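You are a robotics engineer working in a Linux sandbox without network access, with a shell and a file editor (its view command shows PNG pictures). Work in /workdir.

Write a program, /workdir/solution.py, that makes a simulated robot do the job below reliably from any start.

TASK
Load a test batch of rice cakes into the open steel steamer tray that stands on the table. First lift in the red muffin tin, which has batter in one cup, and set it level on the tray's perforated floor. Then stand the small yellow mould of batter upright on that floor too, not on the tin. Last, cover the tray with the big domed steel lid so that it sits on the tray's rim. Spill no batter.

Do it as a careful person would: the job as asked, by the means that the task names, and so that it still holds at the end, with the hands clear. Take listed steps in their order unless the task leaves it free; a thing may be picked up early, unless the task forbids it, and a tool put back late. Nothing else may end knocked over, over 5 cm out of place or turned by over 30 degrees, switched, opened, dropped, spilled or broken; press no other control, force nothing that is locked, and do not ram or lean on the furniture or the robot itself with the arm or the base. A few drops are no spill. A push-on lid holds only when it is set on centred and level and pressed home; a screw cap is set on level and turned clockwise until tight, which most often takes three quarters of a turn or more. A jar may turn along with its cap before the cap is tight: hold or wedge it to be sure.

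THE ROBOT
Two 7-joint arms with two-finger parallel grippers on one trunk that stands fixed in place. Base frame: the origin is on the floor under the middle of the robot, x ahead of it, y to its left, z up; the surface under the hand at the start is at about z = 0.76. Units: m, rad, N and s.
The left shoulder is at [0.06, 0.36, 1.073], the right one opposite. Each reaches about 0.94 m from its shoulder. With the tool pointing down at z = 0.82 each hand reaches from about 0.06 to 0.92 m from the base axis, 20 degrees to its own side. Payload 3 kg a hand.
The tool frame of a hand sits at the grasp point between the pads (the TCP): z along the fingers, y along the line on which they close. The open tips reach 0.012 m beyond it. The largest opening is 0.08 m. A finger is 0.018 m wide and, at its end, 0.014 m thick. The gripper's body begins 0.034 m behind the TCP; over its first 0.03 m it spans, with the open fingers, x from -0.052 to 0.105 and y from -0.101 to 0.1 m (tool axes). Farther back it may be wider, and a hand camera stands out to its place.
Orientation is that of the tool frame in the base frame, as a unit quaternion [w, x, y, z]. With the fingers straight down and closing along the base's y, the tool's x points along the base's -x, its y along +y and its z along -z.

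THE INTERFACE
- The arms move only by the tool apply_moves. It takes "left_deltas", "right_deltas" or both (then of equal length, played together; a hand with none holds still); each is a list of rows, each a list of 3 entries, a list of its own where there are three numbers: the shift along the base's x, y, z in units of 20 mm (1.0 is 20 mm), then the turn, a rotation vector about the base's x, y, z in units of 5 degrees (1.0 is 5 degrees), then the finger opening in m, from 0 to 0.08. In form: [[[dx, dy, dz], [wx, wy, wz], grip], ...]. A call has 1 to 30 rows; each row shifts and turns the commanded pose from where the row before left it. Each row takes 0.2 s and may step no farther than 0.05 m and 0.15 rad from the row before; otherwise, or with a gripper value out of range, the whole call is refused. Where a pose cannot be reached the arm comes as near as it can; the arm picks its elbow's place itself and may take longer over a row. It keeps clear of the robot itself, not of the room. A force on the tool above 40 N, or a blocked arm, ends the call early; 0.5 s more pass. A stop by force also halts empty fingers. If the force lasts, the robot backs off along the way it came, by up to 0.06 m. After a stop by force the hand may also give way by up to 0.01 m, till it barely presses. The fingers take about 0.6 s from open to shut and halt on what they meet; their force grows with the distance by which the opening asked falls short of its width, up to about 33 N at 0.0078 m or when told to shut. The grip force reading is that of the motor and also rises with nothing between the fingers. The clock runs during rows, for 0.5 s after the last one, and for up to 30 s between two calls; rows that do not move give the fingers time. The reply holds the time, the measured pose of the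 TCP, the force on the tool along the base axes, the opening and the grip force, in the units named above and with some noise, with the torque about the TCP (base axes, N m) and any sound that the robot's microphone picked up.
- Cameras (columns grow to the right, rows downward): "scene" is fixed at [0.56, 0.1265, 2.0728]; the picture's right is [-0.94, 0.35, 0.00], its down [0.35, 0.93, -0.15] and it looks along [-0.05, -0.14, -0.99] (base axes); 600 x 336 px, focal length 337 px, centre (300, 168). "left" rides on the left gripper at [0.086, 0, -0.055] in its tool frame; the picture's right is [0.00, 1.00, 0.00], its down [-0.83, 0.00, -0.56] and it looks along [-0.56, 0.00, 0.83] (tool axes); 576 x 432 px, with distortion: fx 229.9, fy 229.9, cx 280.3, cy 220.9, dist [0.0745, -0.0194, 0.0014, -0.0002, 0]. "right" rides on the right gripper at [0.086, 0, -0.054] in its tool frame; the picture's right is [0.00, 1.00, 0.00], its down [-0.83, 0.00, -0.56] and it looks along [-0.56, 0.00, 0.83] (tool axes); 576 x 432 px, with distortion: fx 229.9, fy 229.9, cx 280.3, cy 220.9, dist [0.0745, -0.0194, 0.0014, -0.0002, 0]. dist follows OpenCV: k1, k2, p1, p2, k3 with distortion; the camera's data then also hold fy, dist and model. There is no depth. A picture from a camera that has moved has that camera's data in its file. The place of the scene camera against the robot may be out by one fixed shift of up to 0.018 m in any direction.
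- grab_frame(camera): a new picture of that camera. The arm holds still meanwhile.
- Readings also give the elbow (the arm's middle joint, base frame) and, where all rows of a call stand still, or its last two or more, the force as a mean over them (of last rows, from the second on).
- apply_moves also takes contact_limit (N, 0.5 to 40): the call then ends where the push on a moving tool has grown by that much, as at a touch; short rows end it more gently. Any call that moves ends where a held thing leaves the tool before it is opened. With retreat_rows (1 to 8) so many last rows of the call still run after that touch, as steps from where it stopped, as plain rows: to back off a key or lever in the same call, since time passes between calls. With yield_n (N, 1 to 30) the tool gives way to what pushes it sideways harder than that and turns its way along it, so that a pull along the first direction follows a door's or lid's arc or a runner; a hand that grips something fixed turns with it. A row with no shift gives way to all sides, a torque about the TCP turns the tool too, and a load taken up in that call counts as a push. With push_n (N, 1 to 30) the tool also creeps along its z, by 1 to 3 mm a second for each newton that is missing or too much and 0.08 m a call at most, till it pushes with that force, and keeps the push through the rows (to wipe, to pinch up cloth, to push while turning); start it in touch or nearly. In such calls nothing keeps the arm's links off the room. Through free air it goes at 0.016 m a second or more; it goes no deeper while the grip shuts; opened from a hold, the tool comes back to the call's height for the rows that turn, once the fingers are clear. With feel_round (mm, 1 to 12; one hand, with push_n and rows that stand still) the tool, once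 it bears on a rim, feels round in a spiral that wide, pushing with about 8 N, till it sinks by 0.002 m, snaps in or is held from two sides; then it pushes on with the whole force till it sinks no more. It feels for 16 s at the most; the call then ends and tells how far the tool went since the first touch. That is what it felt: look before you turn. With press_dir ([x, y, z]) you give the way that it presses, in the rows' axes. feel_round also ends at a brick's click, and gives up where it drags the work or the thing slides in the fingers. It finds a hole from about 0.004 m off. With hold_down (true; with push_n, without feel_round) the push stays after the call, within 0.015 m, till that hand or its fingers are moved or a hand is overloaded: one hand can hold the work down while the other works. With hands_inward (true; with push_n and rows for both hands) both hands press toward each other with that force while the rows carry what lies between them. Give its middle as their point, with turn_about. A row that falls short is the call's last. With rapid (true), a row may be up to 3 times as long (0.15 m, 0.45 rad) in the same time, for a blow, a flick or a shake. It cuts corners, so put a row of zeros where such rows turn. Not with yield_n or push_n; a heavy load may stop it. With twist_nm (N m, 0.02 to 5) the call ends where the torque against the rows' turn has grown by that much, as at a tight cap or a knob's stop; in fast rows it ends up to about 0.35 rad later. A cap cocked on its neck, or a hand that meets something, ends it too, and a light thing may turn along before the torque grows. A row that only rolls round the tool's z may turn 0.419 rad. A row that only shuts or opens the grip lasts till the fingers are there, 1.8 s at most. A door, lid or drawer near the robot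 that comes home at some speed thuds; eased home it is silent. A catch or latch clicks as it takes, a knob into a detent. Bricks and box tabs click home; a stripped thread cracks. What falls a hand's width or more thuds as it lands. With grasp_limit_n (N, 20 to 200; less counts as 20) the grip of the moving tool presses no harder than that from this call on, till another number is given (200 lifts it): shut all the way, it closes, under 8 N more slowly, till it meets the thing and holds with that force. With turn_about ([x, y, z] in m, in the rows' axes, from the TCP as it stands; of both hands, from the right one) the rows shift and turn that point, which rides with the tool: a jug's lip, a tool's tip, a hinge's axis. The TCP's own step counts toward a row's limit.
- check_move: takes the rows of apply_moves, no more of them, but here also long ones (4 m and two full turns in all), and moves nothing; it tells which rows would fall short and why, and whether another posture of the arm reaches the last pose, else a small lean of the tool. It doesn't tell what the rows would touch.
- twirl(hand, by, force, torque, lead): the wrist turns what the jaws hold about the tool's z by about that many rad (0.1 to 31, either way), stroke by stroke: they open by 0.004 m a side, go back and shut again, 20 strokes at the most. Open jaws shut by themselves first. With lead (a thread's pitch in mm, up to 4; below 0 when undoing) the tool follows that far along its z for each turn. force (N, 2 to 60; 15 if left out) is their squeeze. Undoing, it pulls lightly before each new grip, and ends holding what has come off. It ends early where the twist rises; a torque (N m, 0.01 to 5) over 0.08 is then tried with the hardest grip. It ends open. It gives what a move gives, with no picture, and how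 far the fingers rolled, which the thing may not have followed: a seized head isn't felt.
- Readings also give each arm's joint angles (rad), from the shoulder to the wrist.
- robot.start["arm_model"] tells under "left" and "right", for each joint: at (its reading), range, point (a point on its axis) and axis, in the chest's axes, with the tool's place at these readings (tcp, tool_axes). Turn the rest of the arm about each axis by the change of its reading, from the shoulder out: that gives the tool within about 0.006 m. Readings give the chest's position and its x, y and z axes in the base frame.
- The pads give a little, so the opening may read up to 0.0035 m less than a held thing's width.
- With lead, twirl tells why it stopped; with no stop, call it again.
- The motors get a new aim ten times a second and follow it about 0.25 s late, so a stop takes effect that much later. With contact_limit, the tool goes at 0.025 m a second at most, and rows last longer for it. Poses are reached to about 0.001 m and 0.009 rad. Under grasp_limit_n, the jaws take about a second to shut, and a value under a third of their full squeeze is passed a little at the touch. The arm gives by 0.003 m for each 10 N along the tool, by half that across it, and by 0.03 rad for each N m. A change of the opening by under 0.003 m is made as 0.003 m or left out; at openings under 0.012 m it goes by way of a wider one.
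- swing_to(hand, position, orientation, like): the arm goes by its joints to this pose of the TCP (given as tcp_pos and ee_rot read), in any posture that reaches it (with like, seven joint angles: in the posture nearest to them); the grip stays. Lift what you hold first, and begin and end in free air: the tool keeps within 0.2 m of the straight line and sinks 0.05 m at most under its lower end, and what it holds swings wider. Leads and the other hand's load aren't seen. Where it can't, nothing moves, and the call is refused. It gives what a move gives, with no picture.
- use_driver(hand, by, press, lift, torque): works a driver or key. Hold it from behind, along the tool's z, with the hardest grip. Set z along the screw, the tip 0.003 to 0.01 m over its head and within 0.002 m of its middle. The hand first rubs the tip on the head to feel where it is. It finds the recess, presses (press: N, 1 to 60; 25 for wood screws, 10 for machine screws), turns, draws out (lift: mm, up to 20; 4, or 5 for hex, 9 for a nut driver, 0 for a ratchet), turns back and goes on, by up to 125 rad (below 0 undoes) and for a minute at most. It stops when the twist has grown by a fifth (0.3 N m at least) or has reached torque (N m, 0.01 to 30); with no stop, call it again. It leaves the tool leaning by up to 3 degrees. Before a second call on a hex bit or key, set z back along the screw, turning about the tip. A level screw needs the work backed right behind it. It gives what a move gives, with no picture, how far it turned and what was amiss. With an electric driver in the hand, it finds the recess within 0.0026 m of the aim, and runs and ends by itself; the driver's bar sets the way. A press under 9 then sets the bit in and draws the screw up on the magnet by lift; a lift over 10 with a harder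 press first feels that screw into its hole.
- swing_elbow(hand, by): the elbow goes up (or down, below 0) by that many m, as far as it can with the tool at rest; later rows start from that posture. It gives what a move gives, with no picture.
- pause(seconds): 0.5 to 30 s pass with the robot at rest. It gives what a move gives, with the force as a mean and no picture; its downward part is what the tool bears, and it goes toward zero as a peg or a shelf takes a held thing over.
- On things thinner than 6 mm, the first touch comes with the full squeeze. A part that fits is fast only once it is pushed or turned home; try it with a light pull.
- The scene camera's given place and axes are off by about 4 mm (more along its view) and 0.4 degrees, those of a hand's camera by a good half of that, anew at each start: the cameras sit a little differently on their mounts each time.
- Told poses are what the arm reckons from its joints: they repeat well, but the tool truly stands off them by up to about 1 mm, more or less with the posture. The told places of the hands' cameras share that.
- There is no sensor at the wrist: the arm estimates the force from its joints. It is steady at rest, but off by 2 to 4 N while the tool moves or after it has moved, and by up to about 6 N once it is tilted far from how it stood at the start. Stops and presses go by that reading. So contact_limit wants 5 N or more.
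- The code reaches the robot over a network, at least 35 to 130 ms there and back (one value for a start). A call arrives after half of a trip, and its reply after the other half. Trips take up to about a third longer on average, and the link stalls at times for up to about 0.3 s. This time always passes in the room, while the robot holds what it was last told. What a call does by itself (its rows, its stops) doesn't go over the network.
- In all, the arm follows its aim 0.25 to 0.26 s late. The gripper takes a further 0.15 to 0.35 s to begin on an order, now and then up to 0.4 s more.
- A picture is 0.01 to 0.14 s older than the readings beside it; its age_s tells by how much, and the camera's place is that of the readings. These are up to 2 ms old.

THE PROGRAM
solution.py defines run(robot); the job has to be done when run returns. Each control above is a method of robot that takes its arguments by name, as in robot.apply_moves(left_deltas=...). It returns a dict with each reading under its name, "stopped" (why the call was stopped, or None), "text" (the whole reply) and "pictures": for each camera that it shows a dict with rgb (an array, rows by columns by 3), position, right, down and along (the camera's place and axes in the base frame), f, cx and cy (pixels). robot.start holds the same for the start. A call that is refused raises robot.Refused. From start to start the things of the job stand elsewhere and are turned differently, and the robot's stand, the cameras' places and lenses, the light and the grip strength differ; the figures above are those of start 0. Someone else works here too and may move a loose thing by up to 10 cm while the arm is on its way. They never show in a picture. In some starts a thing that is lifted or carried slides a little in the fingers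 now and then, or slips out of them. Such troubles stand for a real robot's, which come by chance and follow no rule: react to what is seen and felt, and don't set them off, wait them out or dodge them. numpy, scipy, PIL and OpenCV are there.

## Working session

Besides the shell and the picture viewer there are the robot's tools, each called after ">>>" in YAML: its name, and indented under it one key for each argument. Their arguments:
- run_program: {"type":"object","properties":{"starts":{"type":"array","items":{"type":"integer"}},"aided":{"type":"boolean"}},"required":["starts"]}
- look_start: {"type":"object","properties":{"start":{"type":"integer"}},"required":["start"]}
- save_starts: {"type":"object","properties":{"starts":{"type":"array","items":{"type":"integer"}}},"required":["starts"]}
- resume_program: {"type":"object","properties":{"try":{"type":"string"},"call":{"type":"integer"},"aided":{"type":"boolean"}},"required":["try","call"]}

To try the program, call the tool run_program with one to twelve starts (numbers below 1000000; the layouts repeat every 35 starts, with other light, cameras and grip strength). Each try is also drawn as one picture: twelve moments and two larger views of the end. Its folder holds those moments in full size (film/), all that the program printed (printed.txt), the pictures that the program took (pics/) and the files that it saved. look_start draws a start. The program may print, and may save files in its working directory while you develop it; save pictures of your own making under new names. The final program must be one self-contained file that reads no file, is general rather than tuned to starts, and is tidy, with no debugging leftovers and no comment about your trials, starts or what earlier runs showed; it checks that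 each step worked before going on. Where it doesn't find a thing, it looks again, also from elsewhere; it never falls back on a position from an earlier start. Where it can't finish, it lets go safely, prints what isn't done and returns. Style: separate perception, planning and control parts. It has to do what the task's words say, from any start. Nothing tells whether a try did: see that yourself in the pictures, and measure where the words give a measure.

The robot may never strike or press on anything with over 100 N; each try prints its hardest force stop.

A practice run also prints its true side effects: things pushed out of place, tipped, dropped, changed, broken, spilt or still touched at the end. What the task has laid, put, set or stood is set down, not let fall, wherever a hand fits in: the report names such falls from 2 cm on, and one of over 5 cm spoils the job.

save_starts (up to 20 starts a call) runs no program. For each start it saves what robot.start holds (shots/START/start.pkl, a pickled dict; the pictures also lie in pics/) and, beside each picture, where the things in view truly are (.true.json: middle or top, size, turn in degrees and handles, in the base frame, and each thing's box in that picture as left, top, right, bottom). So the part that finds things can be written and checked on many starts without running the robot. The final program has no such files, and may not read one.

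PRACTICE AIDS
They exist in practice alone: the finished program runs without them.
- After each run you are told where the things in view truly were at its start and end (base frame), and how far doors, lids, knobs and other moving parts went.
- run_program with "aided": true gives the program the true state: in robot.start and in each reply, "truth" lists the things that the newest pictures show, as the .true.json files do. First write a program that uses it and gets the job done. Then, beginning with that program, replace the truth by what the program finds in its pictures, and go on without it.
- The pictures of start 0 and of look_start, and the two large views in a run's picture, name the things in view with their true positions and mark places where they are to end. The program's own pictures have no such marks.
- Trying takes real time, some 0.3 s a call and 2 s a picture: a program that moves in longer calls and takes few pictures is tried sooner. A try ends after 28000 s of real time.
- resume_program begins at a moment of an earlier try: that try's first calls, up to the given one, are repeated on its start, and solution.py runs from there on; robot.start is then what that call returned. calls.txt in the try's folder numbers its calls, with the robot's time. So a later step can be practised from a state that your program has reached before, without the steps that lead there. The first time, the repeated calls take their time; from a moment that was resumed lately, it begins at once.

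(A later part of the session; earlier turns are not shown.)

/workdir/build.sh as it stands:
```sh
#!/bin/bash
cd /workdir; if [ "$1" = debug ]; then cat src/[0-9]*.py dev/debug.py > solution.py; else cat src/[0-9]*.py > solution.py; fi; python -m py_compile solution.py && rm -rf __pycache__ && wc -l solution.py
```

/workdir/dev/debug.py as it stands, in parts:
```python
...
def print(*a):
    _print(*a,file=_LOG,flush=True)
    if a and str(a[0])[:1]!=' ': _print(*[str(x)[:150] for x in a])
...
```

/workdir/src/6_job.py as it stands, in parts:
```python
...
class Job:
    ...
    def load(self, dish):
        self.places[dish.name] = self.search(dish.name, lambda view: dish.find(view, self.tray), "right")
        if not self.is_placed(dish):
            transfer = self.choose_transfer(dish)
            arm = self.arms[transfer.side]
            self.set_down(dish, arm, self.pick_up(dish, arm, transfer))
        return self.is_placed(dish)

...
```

>>> run_program:
  starts: [7,27]
  aided: true

```text
start 7: the program ran to its end; ended at 159 s after 97 calls; force stops 0; side effects: none; picture: runs/020_start7/film.png
truly, at the start (base frame, m): spare muffin tin middle [0.41, -0.23, 0.776], turned 0.0 degrees; upper steamer tray top [0.77, -0.05, 0.763], turned -70.0 degrees; puto mould middle [0.316, 0.007, 0.775], turned -15.0 degrees; steamer lid middle [0.52, 0.35, 0.874], turned -90.0 degrees; rim of the upper steamer tray top [0.77, -0.05, 0.866], turned -78.0 degrees; upper steamer tray middle [0.77, -0.05, 0.85], turned -70.0 degrees; anthurium leaf middle [0.962, -0.404, 1.012], turned to 0.1 degrees (shut -25.0, open 35.0); part-topped muffin tin middle [0.69, -0.502, 0.776], turned 127.0 degrees
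truly, at the end (base frame, m): steamer lid middle [0.77, -0.051, 0.984], turned -30.0 degrees; anthurium leaf middle [0.962, -0.404, 1.012], turned to 0.1 degrees (shut -25.0, open 35.0); anthurium flower middle [1.026, -0.457, 1.108], turned to 0.0 degrees (shut -25.0, open 35.0); anthurium flower middle [1.085, -0.328, 1.143], turned to -0.0 degrees (shut -25.0, open 35.0); part-topped muffin tin middle [0.69, -0.502, 0.776], turned 127.0 degrees; anthurium leaf middle [0.99, -0.473, 0.93], turned to 0.1 degrees (shut -25.0, open 35.0)
truly, parts that move: anthurium leaf turns from -25 (shut) to 35 (open) degrees: 0.1 at the start, 0.1 to 0.1 on the way, 0.1 at the end; anthurium leaf turns from -25 (shut) to 35 (open) degrees: 0.1 at the start, 0.1 to 0.1 on the way, 0.1 at the end; anthurium leaf turns from -25 (shut) to 35 (open) degrees: 0 at the start, 0 to 0 on the way, 0 at the end; anthurium leaf turns from -25 (shut) to 35 (open) degrees: 0 at the start, 0 to 0 on the way, 0 at the end; anthurium flower turns from -25 (shut) to 35 (open) degrees: -0 at the start, -0 to -0 on the way, -0 at the end; anthurium leaf turns from -25 (shut) to 35 (open) degrees: 0.1 at the start, 0.1 to 0.1 on the way, 0.1 at the end; anthurium leaf turns from -25 (shut) to 35 (open) degrees: 0.1 at the start, 0.1 to 0.1 on the way, 0.1 at the end; anthurium flower turns from -25 (shut) to 35 (open) degrees: 0 at the start, 0 to 0 on the way, 0 at the end
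Done: the tin and the mould stand in the tray, and the lid sits on its rim.

start 27: the program ran to its end; ended at 197 s after 123 calls; force stops 0; side effects: none; picture: runs/020_start27/film.png
truly, at the start (base frame, m): spare muffin tin middle [0.36, -0.38, 0.776], turned 0.0 degrees; upper steamer tray top [0.72, -0.2, 0.763], turned -70.0 degrees; puto mould middle [0.32, -0.196, 0.775], turned -93.0 degrees; steamer lid middle [0.47, 0.2, 0.874], turned -90.0 degrees; rim of the upper steamer tray top [0.72, -0.2, 0.866], turned -78.0 degrees
truly, at the end (base frame, m): steamer lid middle [0.72, -0.202, 0.984], turned -41.0 degrees; anthurium leaf middle [0.912, -0.553, 1.012], turned to 0.1 degrees (shut -25.0, open 35.0)
truly, parts that move: anthurium leaf turns from -25 (shut) to 35 (open) degrees: 0.1 at the start, 0.1 to 0.1 on the way, 0.1 at the end; anthurium leaf turns from -25 (shut) to 35 (open) degrees: 0 at the start, 0 to 0 on the way, 0 at the end; anthurium leaf turns from -25 (shut) to 35 (open) degrees: 0.1 at the start, 0.1 to 0.1 on the way, 0.1 at the end; anthurium leaf turns from -25 (shut) to 35 (open) degrees: 0.1 at the start, 0.1 to 0.1 on the way, 0.1 at the end; anthurium leaf turns from -25 (shut) to 35 (open) degrees: 0.1 at the start, 0.1 to 0.1 on the way, 0.1 at the end; anthurium leaf turns from -25 (shut) to 35 (open) degrees: 0 at the start, 0 to 0 on the way, 0 at the end; anthurium flower turns from -25 (shut) to 35 (open) degrees: -0 at the start, -0 to -0 on the way, 0 at the end; anthurium's soil slides from 0 (shut) to 1 (open) mm: -0 at the start, -0 to -0 on the way, -0 at the end
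While setting the tin on the tray's floor: it slipped out of the fingers.
Done: the tin and the mould stand in the tray, and the lid sits on its rim.
```

```bash
cd /workdir && python dev/rep.py 020 && ./build.sh && cp solution.py dev/final_v1.py && grep -c "DEBUG\|truth" solution.py
```

```text
020_start27 t=197.0 tinw=[0.0304, 0.0253] cal=[0.4, -1.4, -0.0] short trayMoved=[0.0, 0.0] | n tin [12, -32] z0.779 t0 | mould [-36, 100] z0.778 t0 | r lid [0, -2] z0.984 t0
      47.5 r STOP at [0.3598, -0.3809, 0.8367] w0.0 held thing left the tool; the commanded pose is now the
      47.5 While setting the tin on the tray's floor: it slipped out of the fingers.
020_start7 t=159.0 tinw=[0.03, 0.0265] cal=[-0.1, -0.0, -0.0] rimNone trayMoved=[0.0, 0.0] | n tin [12, -31] z0.779 t0 | mould [-50, 99] z0.778 t0 | r lid [0, -1] z0.984 t0
1397 solution.py
0
```

>>> run_program:
  starts: [1050,1097,1133,1170,1206,1243,1280,1316,1351,1390]

```text
start 1050: the program ran to its end; ended at 162 s after 104 calls; force stops 0; side effects: none; picture: runs/021_start1050/film.png
truly, at the start (base frame, m): spare muffin tin middle [0.36, -0.28, 0.776], turned 0.0 degrees; upper steamer tray top [0.72, -0.1, 0.763], turned -70.0 degrees; puto mould middle [0.265, 0.008, 0.775], turned -127.0 degrees; steamer lid middle [0.47, 0.3, 0.874], turned -90.0 degrees; rim of the upper steamer tray top [0.72, -0.1, 0.866], turned -78.0 degrees; upper steamer tray middle [0.72, -0.1, 0.85], turned -70.0 degrees
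truly, at the end (base frame, m): steamer lid middle [0.722, -0.098, 0.984], turned -34.0 degrees; anthurium leaf middle [0.912, -0.454, 1.012], turned to 0.1 degrees (shut -25.0, open 35.0); anthurium flower middle [0.976, -0.507, 1.108], turned to 0.0 degrees (shut -25.0, open 35.0); part-topped muffin tin middle [0.64, -0.552, 0.776], turned 127.0 degrees; anthurium flower middle [1.035, -0.378, 1.143], turned to -0.0 degrees (shut -25.0, open 35.0)
truly, parts that move: anthurium leaf turns from -25 (shut) to 35 (open) degrees: 0.1 at the start, 0.1 to 0.1 on the way, 0.1 at the end; anthurium leaf turns from -25 (shut) to 35 (open) degrees: 0 at the start, 0 to 0 on the way, 0 at the end; anthurium leaf turns from -25 (shut) to 35 (open) degrees: 0 at the start, 0 to 0 on the way, 0 at the end; anthurium flower turns from -25 (shut) to 35 (open) degrees: -0 at the start, -0 to -0 on the way, -0 at the end; anthurium leaf turns from -25 (shut) to 35 (open) degrees: 0.1 at the start, 0.1 to 0.1 on the way, 0.1 at the end; anthurium leaf turns from -25 (shut) to 35 (open) degrees: 0.1 at the start, 0.1 to 0.1 on the way, 0.1 at the end; anthurium flower turns from -25 (shut) to 35 (open) degrees: 0 at the start, 0 to 0 on the way, 0 at the end; anthurium leaf turns from -25 (shut) to 35 (open) degrees: 0.1 at the start, 0.1 to 0.1 on the way, 0.1 at the end
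Done: the tin and the mould stand in the tray, and the lid sits on its rim.

start 1097: the program ran to its end; ended at 156 s after 99 calls; force stops 0; side effects: none; picture: runs/021_start1097/film.png
truly, at the start (base frame, m): spare muffin tin middle [0.36, -0.33, 0.776], turned 0.0 degrees; upper steamer tray top [0.72, -0.15, 0.763], turned -70.0 degrees; puto mould middle [0.31, -0.064, 0.775], turned -71.0 degrees; steamer lid middle [0.47, 0.25, 0.874], turned -90.0 degrees; rim of the upper steamer tray top [0.72, -0.15, 0.866], turned -78.0 degrees; anthurium leaf middle [0.912, -0.503, 1.012], turned to 0.1 degrees (shut -25.0, open 35.0); upper steamer tray middle [0.72, -0.15, 0.85], turned -70.0 degrees
truly, at the end (base frame, m): steamer lid middle [0.72, -0.15, 0.984], turned -37.0 degrees; anthurium leaf middle [0.912, -0.503, 1.012], turned to 0.1 degrees (shut -25.0, open 35.0); anthurium flower middle [0.976, -0.557, 1.108], turned to 0.0 degrees (shut -25.0, open 35.0)
truly, parts that move: anthurium leaf turns from -25 (shut) to 35 (open) degrees: 0.1 at the start, 0.1 to 0.1 on the way, 0.1 at the end; anthurium leaf turns from -25 (shut) to 35 (open) degrees: 0.1 at the start, 0.1 to 0.1 on the way, 0.1 at the end; anthurium leaf turns from -25 (shut) to 35 (open) degrees: 0 at the start, 0 to 0 on the way, 0 at the end; anthurium leaf turns from -25 (shut) to 35 (open) degrees: 0 at the start, 0 to 0 on the way, 0 at the end; anthurium flower turns from -25 (shut) to 35 (open) degrees: -0 at the start, -0 to -0 on the way, -0 at the end; anthurium leaf turns from -25 (shut) to 35 (open) degrees: 0.1 at the start, 0.1 to 0.1 on the way, 0.1 at the end; anthurium leaf turns from -25 (shut) to 35 (open) degrees: 0.1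 at the start, 0.1 to 0.1 on the way, 0.1 at the end; anthurium flower turns from -25 (shut) to 35 (open) degrees: 0 at the start, 0 to 0 on the way, 0 at the end
Done: the tin and the mould stand in the tray, and the lid sits on its rim.

start 1133: the program ran to its end; ended at 158 s after 96 calls; force stops 0; side effects: none; picture: runs/021_start1133/film.png
truly, at the start (base frame, m): spare muffin tin middle [0.36, -0.28, 0.776], turned 0.0 degrees; upper steamer tray top [0.72, -0.1, 0.763], turned -70.0 degrees; puto mould middle [0.351, -0.068, 0.775], turned -92.0 degrees; steamer lid middle [0.47, 0.3, 0.874], turned -90.0 degrees; rim of the upper steamer tray top [0.72, -0.1, 0.866], turned -78.0 degrees; anthurium leaf middle [0.912, -0.454, 1.012], turned to 0.1 degrees (shut -25.0, open 35.0); anthurium flower middle [0.976, -0.507, 1.108], turned to 0.0 degrees (shut -25.0, open 35.0); anthurium flower middle [1.035, -0.378, 1.143], turned to -0.0 degrees (shut -25.0, open 35.0)
truly, at the end (base frame, m): steamer lid middle [0.72, -0.102, 0.984], turned -35.0 degrees; anthurium leaf middle [0.912, -0.454, 1.012], turned to 0.1 degrees (shut -25.0, open 35.0); anthurium flower middle [0.976, -0.507, 1.108], turned to 0.0 degrees (shut -25.0, open 35.0); part-topped muffin tin middle [0.64, -0.552, 0.776], turned 127.0 degrees
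truly, parts that move: anthurium leaf turns from -25 (shut) to 35 (open) degrees: 0.1 at the start, 0.1 to 0.1 on the way, 0.1 at the end; anthurium flower turns from -25 (shut) to 35 (open) degrees: 0 at the start, 0 to 0 on the way, 0 at the end; anthurium flower turns from -25 (shut) to 35 (open) degrees: -0 at the start, -0 to -0 on the way, -0 at the end; anthurium leaf turns from -25 (shut) to 35 (open) degrees: 0.1 at the start, 0.1 to 0.1 on the way, 0.1 at the end; anthurium leaf turns from -25 (shut) to 35 (open) degrees: 0 at the start, 0 to 0 on the way, 0 at the end; anthurium leaf turns from -25 (shut) to 35 (open) degrees: 0 at the start, 0 to 0 on the way, 0 at the end; anthurium leaf turns from -25 (shut) to 35 (open) degrees: 0.1 at the start, 0.1 to 0.1 on the way, 0.1 at the end; anthurium leaf turns from -25 (shut) to 35 (open) degrees: 0.1 at the start, 0.1 to 0.1 on the way, 0.1 at the end
Done: the tin and the mould stand in the tray, and the lid sits on its rim.

start 1170: the program ran to its end; ended at 154 s after 100 calls; force stops 0; side effects: none; picture: runs/021_start1170/film.png
truly, at the start (base frame, m): spare muffin tin middle [0.36, -0.28, 0.776], turned 0.0 degrees; upper steamer tray top [0.72, -0.1, 0.763], turned -70.0 degrees; puto mould middle [0.349, -0.095, 0.775], turned 84.0 degrees; steamer lid middle [0.47, 0.3, 0.874], turned -90.0 degrees; rim of the upper steamer tray top [0.72, -0.1, 0.866], turned -78.0 degrees
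truly, at the end (base frame, m): steamer lid middle [0.72, -0.1, 0.984], turned -35.0 degrees; anthurium leaf middle [0.912, -0.453, 1.012], turned to 0.1 degrees (shut -25.0, open 35.0); anthurium flower middle [0.976, -0.507, 1.108], turned to 0.0 degrees (shut -25.0, open 35.0); part-topped muffin tin middle [0.64, -0.552, 0.776], turned 127.0 degrees
truly, parts that move: anthurium leaf turns from -25 (shut) to 35 (open) degrees: 0.1 at the start, 0.1 to 0.1 on the way, 0.1 at the end; anthurium leaf turns from -25 (shut) to 35 (open) degrees: 0 at the start, 0 to 0 on the way, 0 at the end; anthurium leaf turns from -25 (shut) to 35 (open) degrees: 0 at the start, 0 to 0 on the way, 0 at the end; anthurium flower turns from -25 (shut) to 35 (open) degrees: -0 at the start, -0 to -0 on the way, -0 at the end; anthurium leaf turns from -25 (shut) to 35 (open) degrees: 0.1 at the start, 0.1 to 0.1 on the way, 0.1 at the end; anthurium leaf turns from -25 (shut) to 35 (open) degrees: 0.1 at the start, 0.1 to 0.1 on the way, 0.1 at the end; anthurium flower turns from -25 (shut) to 35 (open) degrees: 0 at the start, 0 to 0 on the way, 0 at the end; anthurium leaf turns from -25 (shut) to 35 (open) degrees: 0.1 at the start, 0.1 to 0.1 on the way, 0.1 at the end
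Done: the tin and the mould stand in the tray, and the lid sits on its rim.

start 1206: the program ran to its end; ended at 218 s after 168 calls; force stops 0; side effects: none; picture: runs/021_start1206/film.png
truly, at the start (base frame, m): spare muffin tin middle [0.36, -0.23, 0.776], turned 0.0 degrees; upper steamer tray top [0.72, -0.05, 0.763], turned -70.0 degrees; puto mould middle [0.254, 0.074, 0.775], turned -161.0 degrees; steamer lid middle [0.47, 0.35, 0.874], turned -90.0 degrees; rim of the upper steamer tray top [0.72, -0.05, 0.866], turned -78.0 degrees; upper steamer tray middle [0.72, -0.05, 0.85], turned -70.0 degrees
truly, at the end (base frame, m): steamer lid middle [0.721, -0.046, 0.984], turned -32.0 degrees; anthurium leaf middle [0.912, -0.404, 1.012], turned to 0.1 degrees (shut -25.0, open 35.0); anthurium flower middle [0.976, -0.457, 1.108], turned to 0.0 degrees (shut -25.0, open 35.0); anthurium flower middle [1.035, -0.328, 1.143], turned to -0.0 degrees (shut -25.0, open 35.0); anthurium leaf middle [0.94, -0.473, 0.93], turned to 0.1 degrees (shut -25.0, open 35.0); part-topped muffin tin middle [0.64, -0.502, 0.776], turned 127.0 degrees
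truly, parts that move: anthurium leaf turns from -25 (shut) to 35 (open) degrees: 0.1 at the start, 0.1 to 0.1 on the way, 0.1 at the end; anthurium leaf turns from -25 (shut) to 35 (open) degrees: 0 at the start, 0 to 0 on the way, 0 at the end; anthurium leaf turns from -25 (shut) to 35 (open) degrees: 0 at the start, 0 to 0 on the way, 0 at the end; anthurium flower turns from -25 (shut) to 35 (open) degrees: -0 at the start, -0 to -0 on the way, -0 at the end; anthurium leaf turns from -25 (shut) to 35 (open) degrees: 0.1 at the start, 0.1 to 0.1 on the way, 0.1 at the end; anthurium leaf turns from -25 (shut) to 35 (open) degrees: 0.1 at the start, 0.1 to 0.1 on the way, 0.1 at the end; anthurium flower turns from -25 (shut) to 35 (open) degrees: 0 at the start, 0 to 0 on the way, 0 at the end; anthurium flower turns from -25 (shut) to 35 (open) degrees: -0 at the start, -0 to -0 on the way, -0 at the end
Done: the tin and the mould stand in the tray, and the lid sits on its rim.

start 1243: the program ran to its end; ended at 156 s after 96 calls; force stops 0; side effects: none; picture: runs/021_start1243/film.png
truly, at the start (base frame, m): spare muffin tin middle [0.36, -0.28, 0.776], turned 0.0 degrees; upper steamer tray top [0.72, -0.1, 0.763], turned -70.0 degrees; puto mould middle [0.338, -0.073, 0.775], turned 87.0 degrees; steamer lid middle [0.47, 0.3, 0.874], turned -90.0 degrees; rim of the upper steamer tray top [0.72, -0.1, 0.866], turned -78.0 degrees
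truly, at the end (base frame, m): steamer lid middle [0.721, -0.102, 0.984], turned -35.0 degrees; anthurium leaf middle [0.912, -0.454, 1.012], turned to 0.1 degrees (shut -25.0, open 35.0); anthurium flower middle [0.976, -0.507, 1.108], turned to 0.0 degrees (shut -25.0, open 35.0); part-topped muffin tin middle [0.64, -0.552, 0.776], turned 127.0 degrees
truly, parts that move: anthurium leaf turns from -25 (shut) to 35 (open) degrees: 0 at the start, 0 to 0.1 on the way, 0.1 at the end; anthurium leaf turns from -25 (shut) to 35 (open) degrees: 0 at the start, 0 to 0 on the way, 0 at the end; anthurium leaf turns from -25 (shut) to 35 (open) degrees: 0.1 at the start, 0.1 to 0.1 on the way, 0.1 at the end; anthurium leaf turns from -25 (shut) to 35 (open) degrees: 0 at the start, 0 to 0 on the way, 0 at the end; anthurium flower turns from -25 (shut) to 35 (open) degrees: -0 at the start, -0 to -0 on the way, -0 at the end; anthurium leaf turns from -25 (shut) to 35 (open) degrees: 0.1 at the start, 0.1 to 0.1 on the way, 0.1 at the end; anthurium leaf turns from -25 (shut) to 35 (open) degrees: 0.1 at the start, 0.1 to 0.1 on the way, 0.1 at the end; anthurium flower turns from -25 (shut) to 35 (open) degrees: 0 at the start, 0 to 0 on the way, 0 at the end
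Done: the tin and the mould stand in the tray, and the lid sits on its rim.

start 1280: the program ran to its end; ended at 159 s after 96 calls; force stops 0; side effects: none; picture: runs/021_start1280/film.png
truly, at the start (base frame, m): spare muffin tin middle [0.41, -0.33, 0.776], turned 0.0 degrees; upper steamer tray top [0.77, -0.15, 0.763], turned -70.0 degrees; puto mould middle [0.299, -0.023, 0.775], turned -5.0 degrees; steamer lid middle [0.52, 0.25, 0.874], turned -90.0 degrees; rim of the upper steamer tray top [0.77, -0.15, 0.866], turned -78.0 degrees
truly, at the end (base frame, m): steamer lid middle [0.771, -0.153, 0.984], turned -36.0 degrees; anthurium leaf middle [0.962, -0.504, 1.012], turned to 0.1 degrees (shut -25.0, open 35.0); anthurium flower middle [1.026, -0.557, 1.108], turned to 0.0 degrees (shut -25.0, open 35.0)
truly, parts that move: anthurium leaf turns from -25 (shut) to 35 (open) degrees: 0.1 at the start, 0.1 to 0.1 on the way, 0.1 at the end; anthurium leaf turns from -25 (shut) to 35 (open) degrees: 0 at the start, 0 to 0 on the way, 0 at the end; anthurium leaf turns from -25 (shut) to 35 (open) degrees: 0 at the start, 0 to 0 on the way, 0 at the end; anthurium flower turns from -25 (shut) to 35 (open) degrees: -0 at the start, -0 to -0 on the way, 0 at the end; anthurium leaf turns from -25 (shut) to 35 (open) degrees: 0.1 at the start, 0.1 to 0.1 on the way, 0.1 at the end; anthurium leaf turns from -25 (shut) to 35 (open) degrees: 0.1 at the start, 0.1 to 0.1 on the way, 0.1 at the end; anthurium leaf turns from -25 (shut) to 35 (open) degrees: 0.1 at the start, 0.1 to 0.1 on the way, 0.1 at the end; anthurium's soil slides from 0 (shut) to 1 (open) mm: -0 at the start, -0 to -0 on the way, -0 at the end
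Done: the tin and the mould stand in the tray, and the lid sits on its rim.

start 1316: the program ran to its end; ended at 154 s after 100 calls; force stops 0; side effects: none; picture: runs/021_start1316/film.png
truly, at the start (base frame, m): spare muffin tin middle [0.36, -0.28, 0.776], turned 0.0 degrees; upper steamer tray top [0.72, -0.1, 0.763], turned -70.0 degrees; puto mould middle [0.259, 0.007, 0.775], turned -86.0 degrees; steamer lid middle [0.47, 0.3, 0.874], turned -90.0 degrees; rim of the upper steamer tray top [0.72, -0.1, 0.866], turned -78.0 degrees; upper steamer tray middle [0.72, -0.1, 0.85], turned -70.0 degrees; anthurium leaf middle [0.912, -0.454, 1.012], turned to 0.1 degrees (shut -25.0, open 35.0)
truly, at the end (base frame, m): steamer lid middle [0.721, -0.101, 0.984], turned -35.0 degrees; anthurium leaf middle [0.912, -0.454, 1.012], turned to 0.1 degrees (shut -25.0, open 35.0); anthurium flower middle [0.976, -0.507, 1.108], turned to 0.0 degrees (shut -25.0, open 35.0); part-topped muffin tin middle [0.64, -0.552, 0.776], turned 127.0 degrees
truly, parts that move: anthurium leaf turns from -25 (shut) to 35 (open) degrees: 0.1 at the start, 0 to 0.1 on the way, 0.1 at the end; anthurium leaf turns from -25 (shut) to 35 (open) degrees: 0 at the start, 0 to 0 on the way, 0 at the end; anthurium leaf turns from -25 (shut) to 35 (open) degrees: 0.1 at the start, 0.1 to 0.1 on the way, 0.1 at the end; anthurium leaf turns from -25 (shut) to 35 (open) degrees: 0 at the start, 0 to 0 on the way, 0 at the end; anthurium flower turns from -25 (shut) to 35 (open) degrees: -0 at the start, -0 to -0 on the way, -0 at the end; anthurium leaf turns from -25 (shut) to 35 (open) degrees: 0.1 at the start, 0.1 to 0.1 on the way, 0.1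 at the end; anthurium leaf turns from -25 (shut) to 35 (open) degrees: 0.1 at the start, 0.1 to 0.1 on the way, 0.1 at the end; anthurium flower turns from -25 (shut) to 35 (open) degrees: 0 at the start, 0 to 0 on the way, 0 at the end
Done: the tin and the mould stand in the tray, and the lid sits on its rim.

start 1351: the program ran to its end; ended at 165 s after 103 calls; force stops 0; side effects: none; picture: runs/021_start1351/film.png
truly, at the start (base frame, m): spare muffin tin middle [0.36, -0.28, 0.776], turned 0.0 degrees; upper steamer tray top [0.72, -0.1, 0.763], turned -70.0 degrees; puto mould middle [0.259, 0.007, 0.775], turned -86.0 degrees; steamer lid middle [0.47, 0.3, 0.874], turned -90.0 degrees; rim of the upper steamer tray top [0.72, -0.1, 0.866], turned -78.0 degrees; upper steamer tray middle [0.72, -0.1, 0.85], turned -70.0 degrees
truly, at the end (base frame, m): steamer lid middle [0.72, -0.1, 0.984], turned -35.0 degrees; anthurium leaf middle [0.912, -0.453, 1.012], turned to 0.1 degrees (shut -25.0, open 35.0); anthurium flower middle [0.976, -0.507, 1.108], turned to 0.0 degrees (shut -25.0, open 35.0); part-topped muffin tin middle [0.64, -0.552, 0.776], turned 127.0 degrees
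truly, parts that move: anthurium leaf turns from -25 (shut) to 35 (open) degrees: 0 at the start, 0 to 0.1 on the way, 0.1 at the end; anthurium leaf turns from -25 (shut) to 35 (open) degrees: 0.1 at the start, 0.1 to 0.1 on the way, 0.1 at the end; anthurium leaf turns from -25 (shut) to 35 (open) degrees: 0 at the start, 0 to 0 on the way, 0 at the end; anthurium leaf turns from -25 (shut) to 35 (open) degrees: 0 at the start, 0 to 0 on the way, 0 at the end; anthurium flower turns from -25 (shut) to 35 (open) degrees: -0 at the start, -0 to -0 on the way, -0 at the end; anthurium leaf turns from -25 (shut) to 35 (open) degrees: 0.1 at the start, 0.1 to 0.1 on the way, 0.1 at the end; anthurium leaf turns from -25 (shut) to 35 (open) degrees: 0.1 at the start, 0.1 to 0.1 on the way, 0.1 at the end; anthurium flower turns from -25 (shut) to 35 (open) degrees: 0 at the start, 0 to 0 on the way, 0 at the end
Done: the tin and the mould stand in the tray, and the lid sits on its rim.

start 1390: the program ran to its end; ended at 159 s after 99 calls; force stops 0; side effects: none; picture: runs/021_start1390/film.png
truly, at the start (base frame, m): spare muffin tin middle [0.36, -0.28, 0.776], turned 0.0 degrees; upper steamer tray top [0.72, -0.1, 0.763], turned -70.0 degrees; puto mould middle [0.298, -0.072, 0.775], turned 149.0 degrees; steamer lid middle [0.47, 0.3, 0.874], turned -90.0 degrees; rim of the upper steamer tray top [0.72, -0.1, 0.866], turned -78.0 degrees; anthurium leaf middle [0.912, -0.453, 1.012], turned to 0.1 degrees (shut -25.0, open 35.0); upper steamer tray middle [0.72, -0.1, 0.85], turned -70.0 degrees; part-topped muffin tin middle [0.64, -0.552, 0.776], turned 127.0 degrees
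truly, at the end (base frame, m): steamer lid middle [0.72, -0.101, 0.984], turned -35.0 degrees; anthurium leaf middle [0.912, -0.453, 1.012], turned to 0.1 degrees (shut -25.0, open 35.0); anthurium flower middle [0.976, -0.507, 1.108], turned to 0.0 degrees (shut -25.0, open 35.0); part-topped muffin tin middle [0.64, -0.552, 0.776], turned 127.0 degrees
truly, parts that move: anthurium leaf turns from -25 (shut) to 35 (open) degrees: 0.1 at the start, 0.1 to 0.1 on the way, 0.1 at the end; anthurium leaf turns from -25 (shut) to 35 (open) degrees: 0.1 at the start, 0.1 to 0.1 on the way, 0.1 at the end; anthurium leaf turns from -25 (shut) to 35 (open) degrees: 0 at the start, 0 to 0 on the way, 0 at the end; anthurium leaf turns from -25 (shut) to 35 (open) degrees: 0 at the start, 0 to 0 on the way, 0 at the end; anthurium flower turns from -25 (shut) to 35 (open) degrees: -0 at the start, -0 to -0 on the way, -0 at the end; anthurium leaf turns from -25 (shut) to 35 (open) degrees: 0.1 at the start, 0.1 to 0.1 on the way, 0.1 at the end; anthurium leaf turns from -25 (shut) to 35 (open) degrees: 0.1 at the start, 0.1 to 0.1 on the way, 0.1 at the end; anthurium flower turns from -25 (shut) to 35 (open) degrees: 0 at the start, 0 to 0 on the way, 0 at the end
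Done: the tin and the mould stand in the tray, and the lid sits on its rim.
```

```bash
cd /workdir && ls runs/021_start1206/pics | grep png | tr '\n' ' '; echo; ls runs/021_start1133/pics | grep png | tr '\n' ' '; echo; cat runs/021_start1206/printed.txt; awk '{printf "%s:%s:%s ", $1,$2,substr($4,1,1)}' runs/021_start1206/calls.txt; echo; python - <<'EOF'
import json,glob
for f in sorted(glob.glob('/workdir/runs/021_start1206/pics/*.json')):
    d=json.load(open(f)); print(f.split('/')[-1][:-5],[round(x,3) for x in d['position']],end='; ')
EOF
```

```text
000_left.png 000_right.png 000_scene.png 002_right.png 004_right.png 007_right.png 010_left.png 013_left.png 015_left.png 016_right.png 019_left.png 021_right.png 024_left.png 027_right.png 030_right.png 039_left.png 048_right.png 050_right.png 053_left.png 056_right.png 059_right.png 068_left.png 075_right.png 078_right.png 080_right.png 082_left.png 084_left.png 087_left.png 096_right.png 098_right.png 103_right.png 105_right.png 110_left.png 111_right.png 113_left.png 114_right.png 122_left.png 124_left.png 126_right.png 129_left.png 131_left.png 133_right.png 135_left.png 142_left.png 143_right.png 145_left.png 146_right.png 154_left.png 156_left.png 158_right.png 161_left.png 163_left.png 165_right.png 167_left.png 174_left.png 175_right.png 177_left.png 178_right.png 180_left.png 181_right.png 188_left.png 190_left.png 192_right.png 
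000_left.png 000_right.png 000_scene.png 002_right.png 004_right.png 008_right.png 012_left.png 014_left.png 017_left.png 018_right.png 020_left.png 023_right.png 025_left.png 029_right.png 031_right.png 040_left.png 048_right.png 050_right.png 053_left.png 056_right.png 059_right.png 068_left.png 075_right.png 078_right.png 080_left.png 082_left.png 085_left.png 094_right.png 099_right.png 102_left.png 103_right.png 110_left.png 112_left.png 114_right.png 
Done: the tin and the mould stand in the tray, and the lid sits on its rim.
1:1.2:a 2:1.2:g 3:4.2:a 4:4.3:g 5:9.3:a 6:9.4:g 7:12.4:a 8:13.9:a 9:14.0:g 10:16.9:a 11:17.0:g 12:18.7:a 13:19.1:g 14:19.4:g 15:22.5:a 16:22.6:g 17:26.7:a 18:26.7:g 19:30.2:a 20:30.3:g 21:30.5:c 22:33.9:a 23:33.9:g 24:36.0:a 25:36.0:g 26:38.0:a 27:40.3:a 28:42.0:a 29:44.5:a 30:49.9:a 31:50.6:a 32:50.7:g 33:53.0:a 34:55.0:a 35:56.2:a 36:57.3:a 37:58.9:a 38:60.8:a 39:60.9:g 40:63.9:a 41:63.9:g 42:66.0:a 43:66.1:g 44:66.4:c 45:69.4:a 46:69.5:g 47:72.2:a 48:72.2:g 49:74.6:a 50:76.9:a 51:78.6:a 52:81.1:a 53:86.9:a 54:87.7:a 55:87.7:g 56:90.0:a 57:92.5:a 58:93.7:a 59:95.3:a 60:97.4:a 61:97.5:g 62:101.8:a 63:101.9:g 64:102.9:a 65:102.9:g 66:105.0:a 67:105.1:g 68:106.8:a 69:106.9:g 70:111.8:a 71:111.9:g 72:113.2:a 73:115.5:a 74:117.1:a 75:118.8:a 76:120.5:a 77:122.9:a 78:123.6:a 79:123.7:g 80:124.6:a 81:124.7:g 82:132.2:a 83:133.5:a 84:134.2:a 85:134.3:g 86:135.3:a 87:135.4:g 88:136.4:a 89:137.8:a 90:139.7:a 91:139.8:g 92:139.9:g 93:142.0:a 94:142.1:g 95:142.2:g 96:143.5:a 97:145.8:a 98:147.0:a 99:148.4:a 100:149.9:a 101:151.1:a 102:151.1:g 103:152.9:a 104:152.9:g 105:153.7:a 106:153.8:g 107:156.5:a 108:156.6:g 109:158.4:a 110:158.4:g 111:159.2:a 112:159.2:g 113:162.0:a 114:162.1:g 115:163.4:a 116:165.7:a 117:167.3:a 118:168.2:a 119:169.0:a 120:169.1:g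 121:169.1:g 122:170.8:a 123:170.8:g 124:170.9:g 125:172.1:a 126:174.5:a 127:175.7:a 128:176.9:a 129:178.4:a 130:179.6:a 131:179.6:g 132:181.4:a 133:181.4:g 134:182.2:a 135:182.3:g 136:184.8:a 137:184.9:g 138:186.6:a 139:186.7:g 140:187.5:a 141:187.5:g 142:190.3:a 143:190.5:g 144:192.0:a 145:194.5:a 146:195.9:a 147:196.8:a 148:197.7:a 149:197.8:g 150:197.8:g 151:199.3:a 152:199.4:g 153:199.4:g 154:200.7:a 155:200.7:g 156:200.8:g 157:202.1:a 158:205.1:a 159:206.7:a 160:208.0:a 161:209.4:a 162:209.4:g 163:211.2:a 164:211.3:g 165:212.0:a 166:212.1:g 167:215.8:a 168:217.8:a 
000_left [0.439, 0.193, 1.248]; 000_right [0.423, -0.154, 1.203]; 000_scene [0.374, 0.177, 2.072]; 002_right [0.359, -0.23, 1.249]; 004_right [0.549, -0.004, 1.09]; 007_right [0.701, -0.216, 1.09]; 010_left [0.485, 0.09, 1.151]; 013_left [0.621, 0.358, 1.25]; 015_left [0.621, 0.356, 1.25]; 016_right [0.57, -0.449, 1.249]; 019_left [0.361, 0.23, 1.25]; 021_right [0.36, -0.229, 1.249]; 024_left [0.625, 0.358, 1.25]; 027_right [0.362, -0.347, 1.06]; 030_right [0.361, -0.361, 0.919]; 039_left [0.626, 0.358, 1.251]; 048_right [0.652, -0.111, 1.063]; 050_right [0.359, -0.231, 1.25]; 053_left [0.626, 0.358, 1.25]; 056_right [0.224, -0.04, 1.062]; 059_right [0.232, -0.012, 0.892]; 068_left [0.626, 0.357, 1.251]; 075_right [0.715, -0.03, 1.063]; 078_right [0.578, -0.446, 1.25]; 080_right [0.577, -0.44, 1.249]; 082_left [0.578, 0.503, 1.027]; 084_left [0.358, 0.504, 1.024]; 087_left [0.472, 0.506, 1.013]; 096_right [0.576, -0.441, 1.249]; 098_right [0.579, -0.445, 1.249]; 103_right [0.578, -0.443, 1.251]; 105_right [0.578, -0.438, 1.249]; 110_left [0.632, 0.011, 1.101]; 111_right [0.61, -0.311, 1.165]; 113_left [0.63, 0.01, 1.098]; 114_right [0.611, -0.311, 1.165]; 122_left [0.638, 0.136, 1.136]; 124_left [0.524,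 -0.051, 1.135]; 126_right [0.611, -0.311, 1.165]; 129_left [0.641, 0.129, 1.14]; 131_left [0.527, -0.059, 1.14]; 133_right [0.61, -0.311, 1.163]; 135_left [0.587, 0.034, 1.127]; 142_left [0.636, 0.004, 1.1]; 143_right [0.61, -0.311, 1.163]; 145_left [0.634, 0.007, 1.098]; 146_right [0.611, -0.311, 1.163]; 154_left [0.639, 0.132, 1.136]; 156_left [0.524, -0.054, 1.135]; 158_right [0.61, -0.311, 1.164]; 161_left [0.643, 0.13, 1.141]; 163_left [0.528, -0.058, 1.141]; 165_right [0.61, -0.311, 1.164]; 167_left [0.589, 0.033, 1.127]; 174_left [0.636, 0.003, 1.102]; 175_right [0.611, -0.311, 1.164]; 177_left [0.636, 0.004, 1.098]; 178_right [0.611, -0.311, 1.164]; 180_left [0.635, 0.005, 1.1]; 181_right [0.611, -0.311, 1.164]; 188_left [0.642, 0.129, 1.136]; 190_left [0.528, -0.057, 1.136]; 192_right [0.611, -0.311, 1.164]; 
```

View /workdir/runs/021_start1206/film.png

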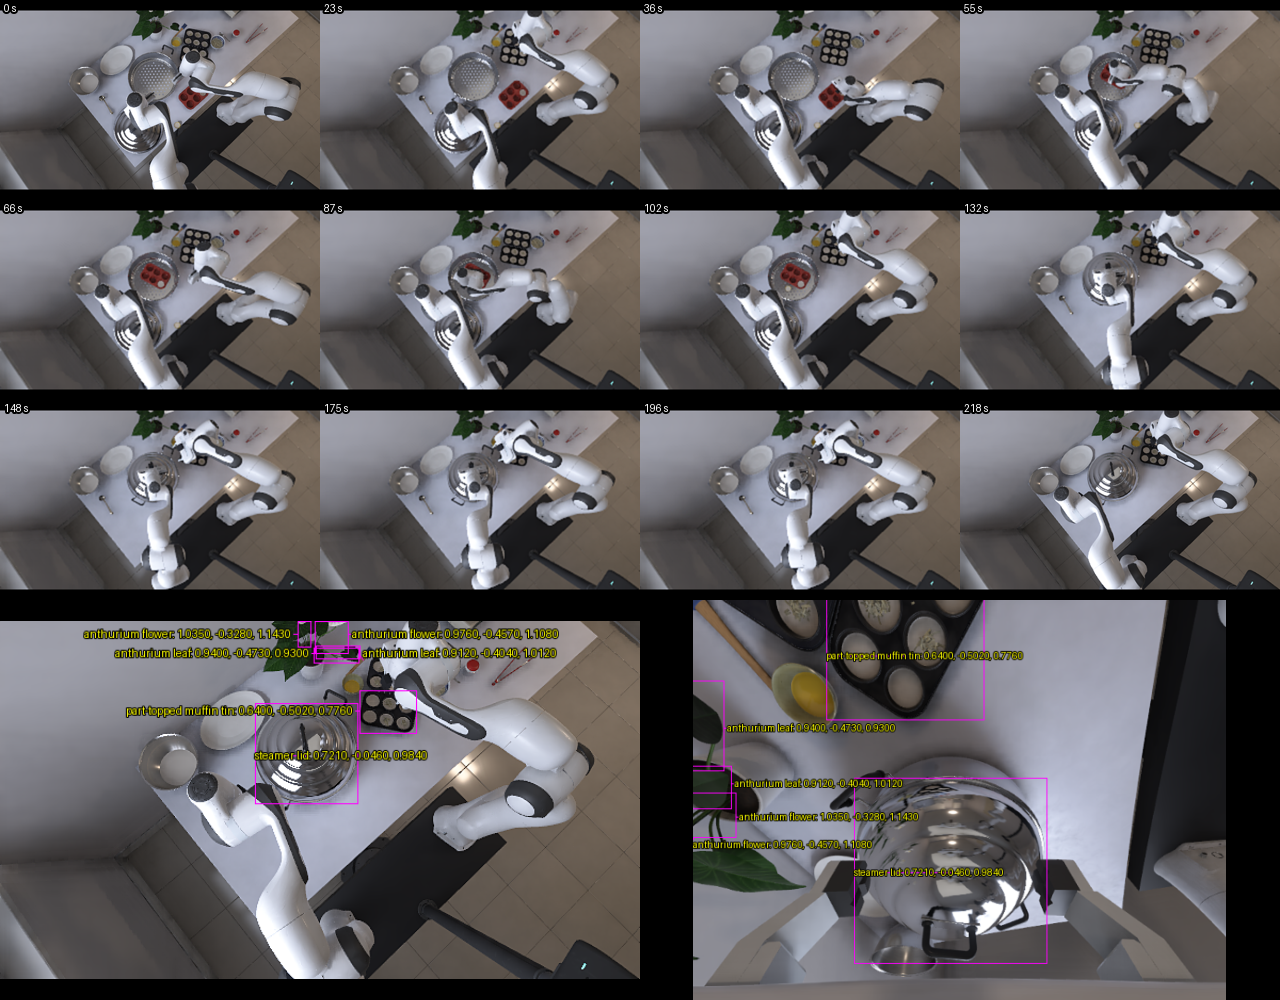

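```bash
cd /workdir; ls runs | tail -15; ls runs/021_start1050 runs/021_start1050/pics | head -150; cat mont.py
```

```text
019_start4
019_start7
019_start8
020_start27
020_start7
021_start1050
021_start1097
021_start1133
021_start1170
021_start1206
021_start1243
021_start1280
021_start1316
021_start1351
021_start1390
runs/021_start1050:
calls.txt
film
film.png
pics
printed.txt
solution.py

runs/021_start1050/pics:
000_left.json
000_left.png
000_right.json
000_right.png
000_scene.json
000_scene.png
002_right.json
002_right.png
004_right.json
004_right.png
007_right.json
007_right.png
011_left.json
011_left.png
013_left.json
013_left.png
016_left.json
016_left.png
017_right.json
017_right.png
019_left.json
019_left.png
022_right.json
022_right.png
024_left.json
024_left.png
028_right.json
028_right.png
030_right.json
030_right.png
039_left.json
039_left.png
048_right.json
048_right.png
050_right.json
050_right.png
053_left.json
053_left.png
056_right.json
056_right.png
059_right.json
059_right.png
068_left.json
068_left.png
075_right.json
075_right.png
078_right.json
078_right.png
080_right.json
080_right.png
083_left.json
083_left.png
085_left.json
085_left.png
088_left.json
088_left.png
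097_right.json
097_right.png
099_right.json
099_right.png
104_right.json
104_right.png
106_right.json
106_right.png
111_left.json
111_left.png
112_right.json
112_right.png
119_left.json
119_left.png
121_left.json
121_left.png
123_right.json
123_right.png
import pickle, numpy as np, cv2, sys
def load(s): return pickle.load(open(f'shots/{s}/start.pkl','rb'))
def montage(ims, cols, name):
    h=max(i.shape[0] for i in ims); w=max(i.shape[1] for i in ims)
    rows=(len(ims)+cols-1)//cols
    M=np.zeros((rows*h,cols*w,3),np.uint8)
    for k,i in enumerate(ims):
        M[k//cols*h:k//cols*h+i.shape[0],k%cols*w:k%cols*w+i.shape[1]]=i
    cv2.imwrite(name,M[...,::-1])
if __name__=='__main__':
    for n,rg in enumerate([range(0,12),range(12,24),range(24,35)]):
        ims=[]
        for s in rg:
            im=load(s)['pictures']['scene']['rgb'].copy()
            cv2.putText(im,str(s),(5,20),0,0.7,(255,255,0),2)
            ims.append(im)
        montage(ims,3,f'pics/m_scene{n}.png')
```

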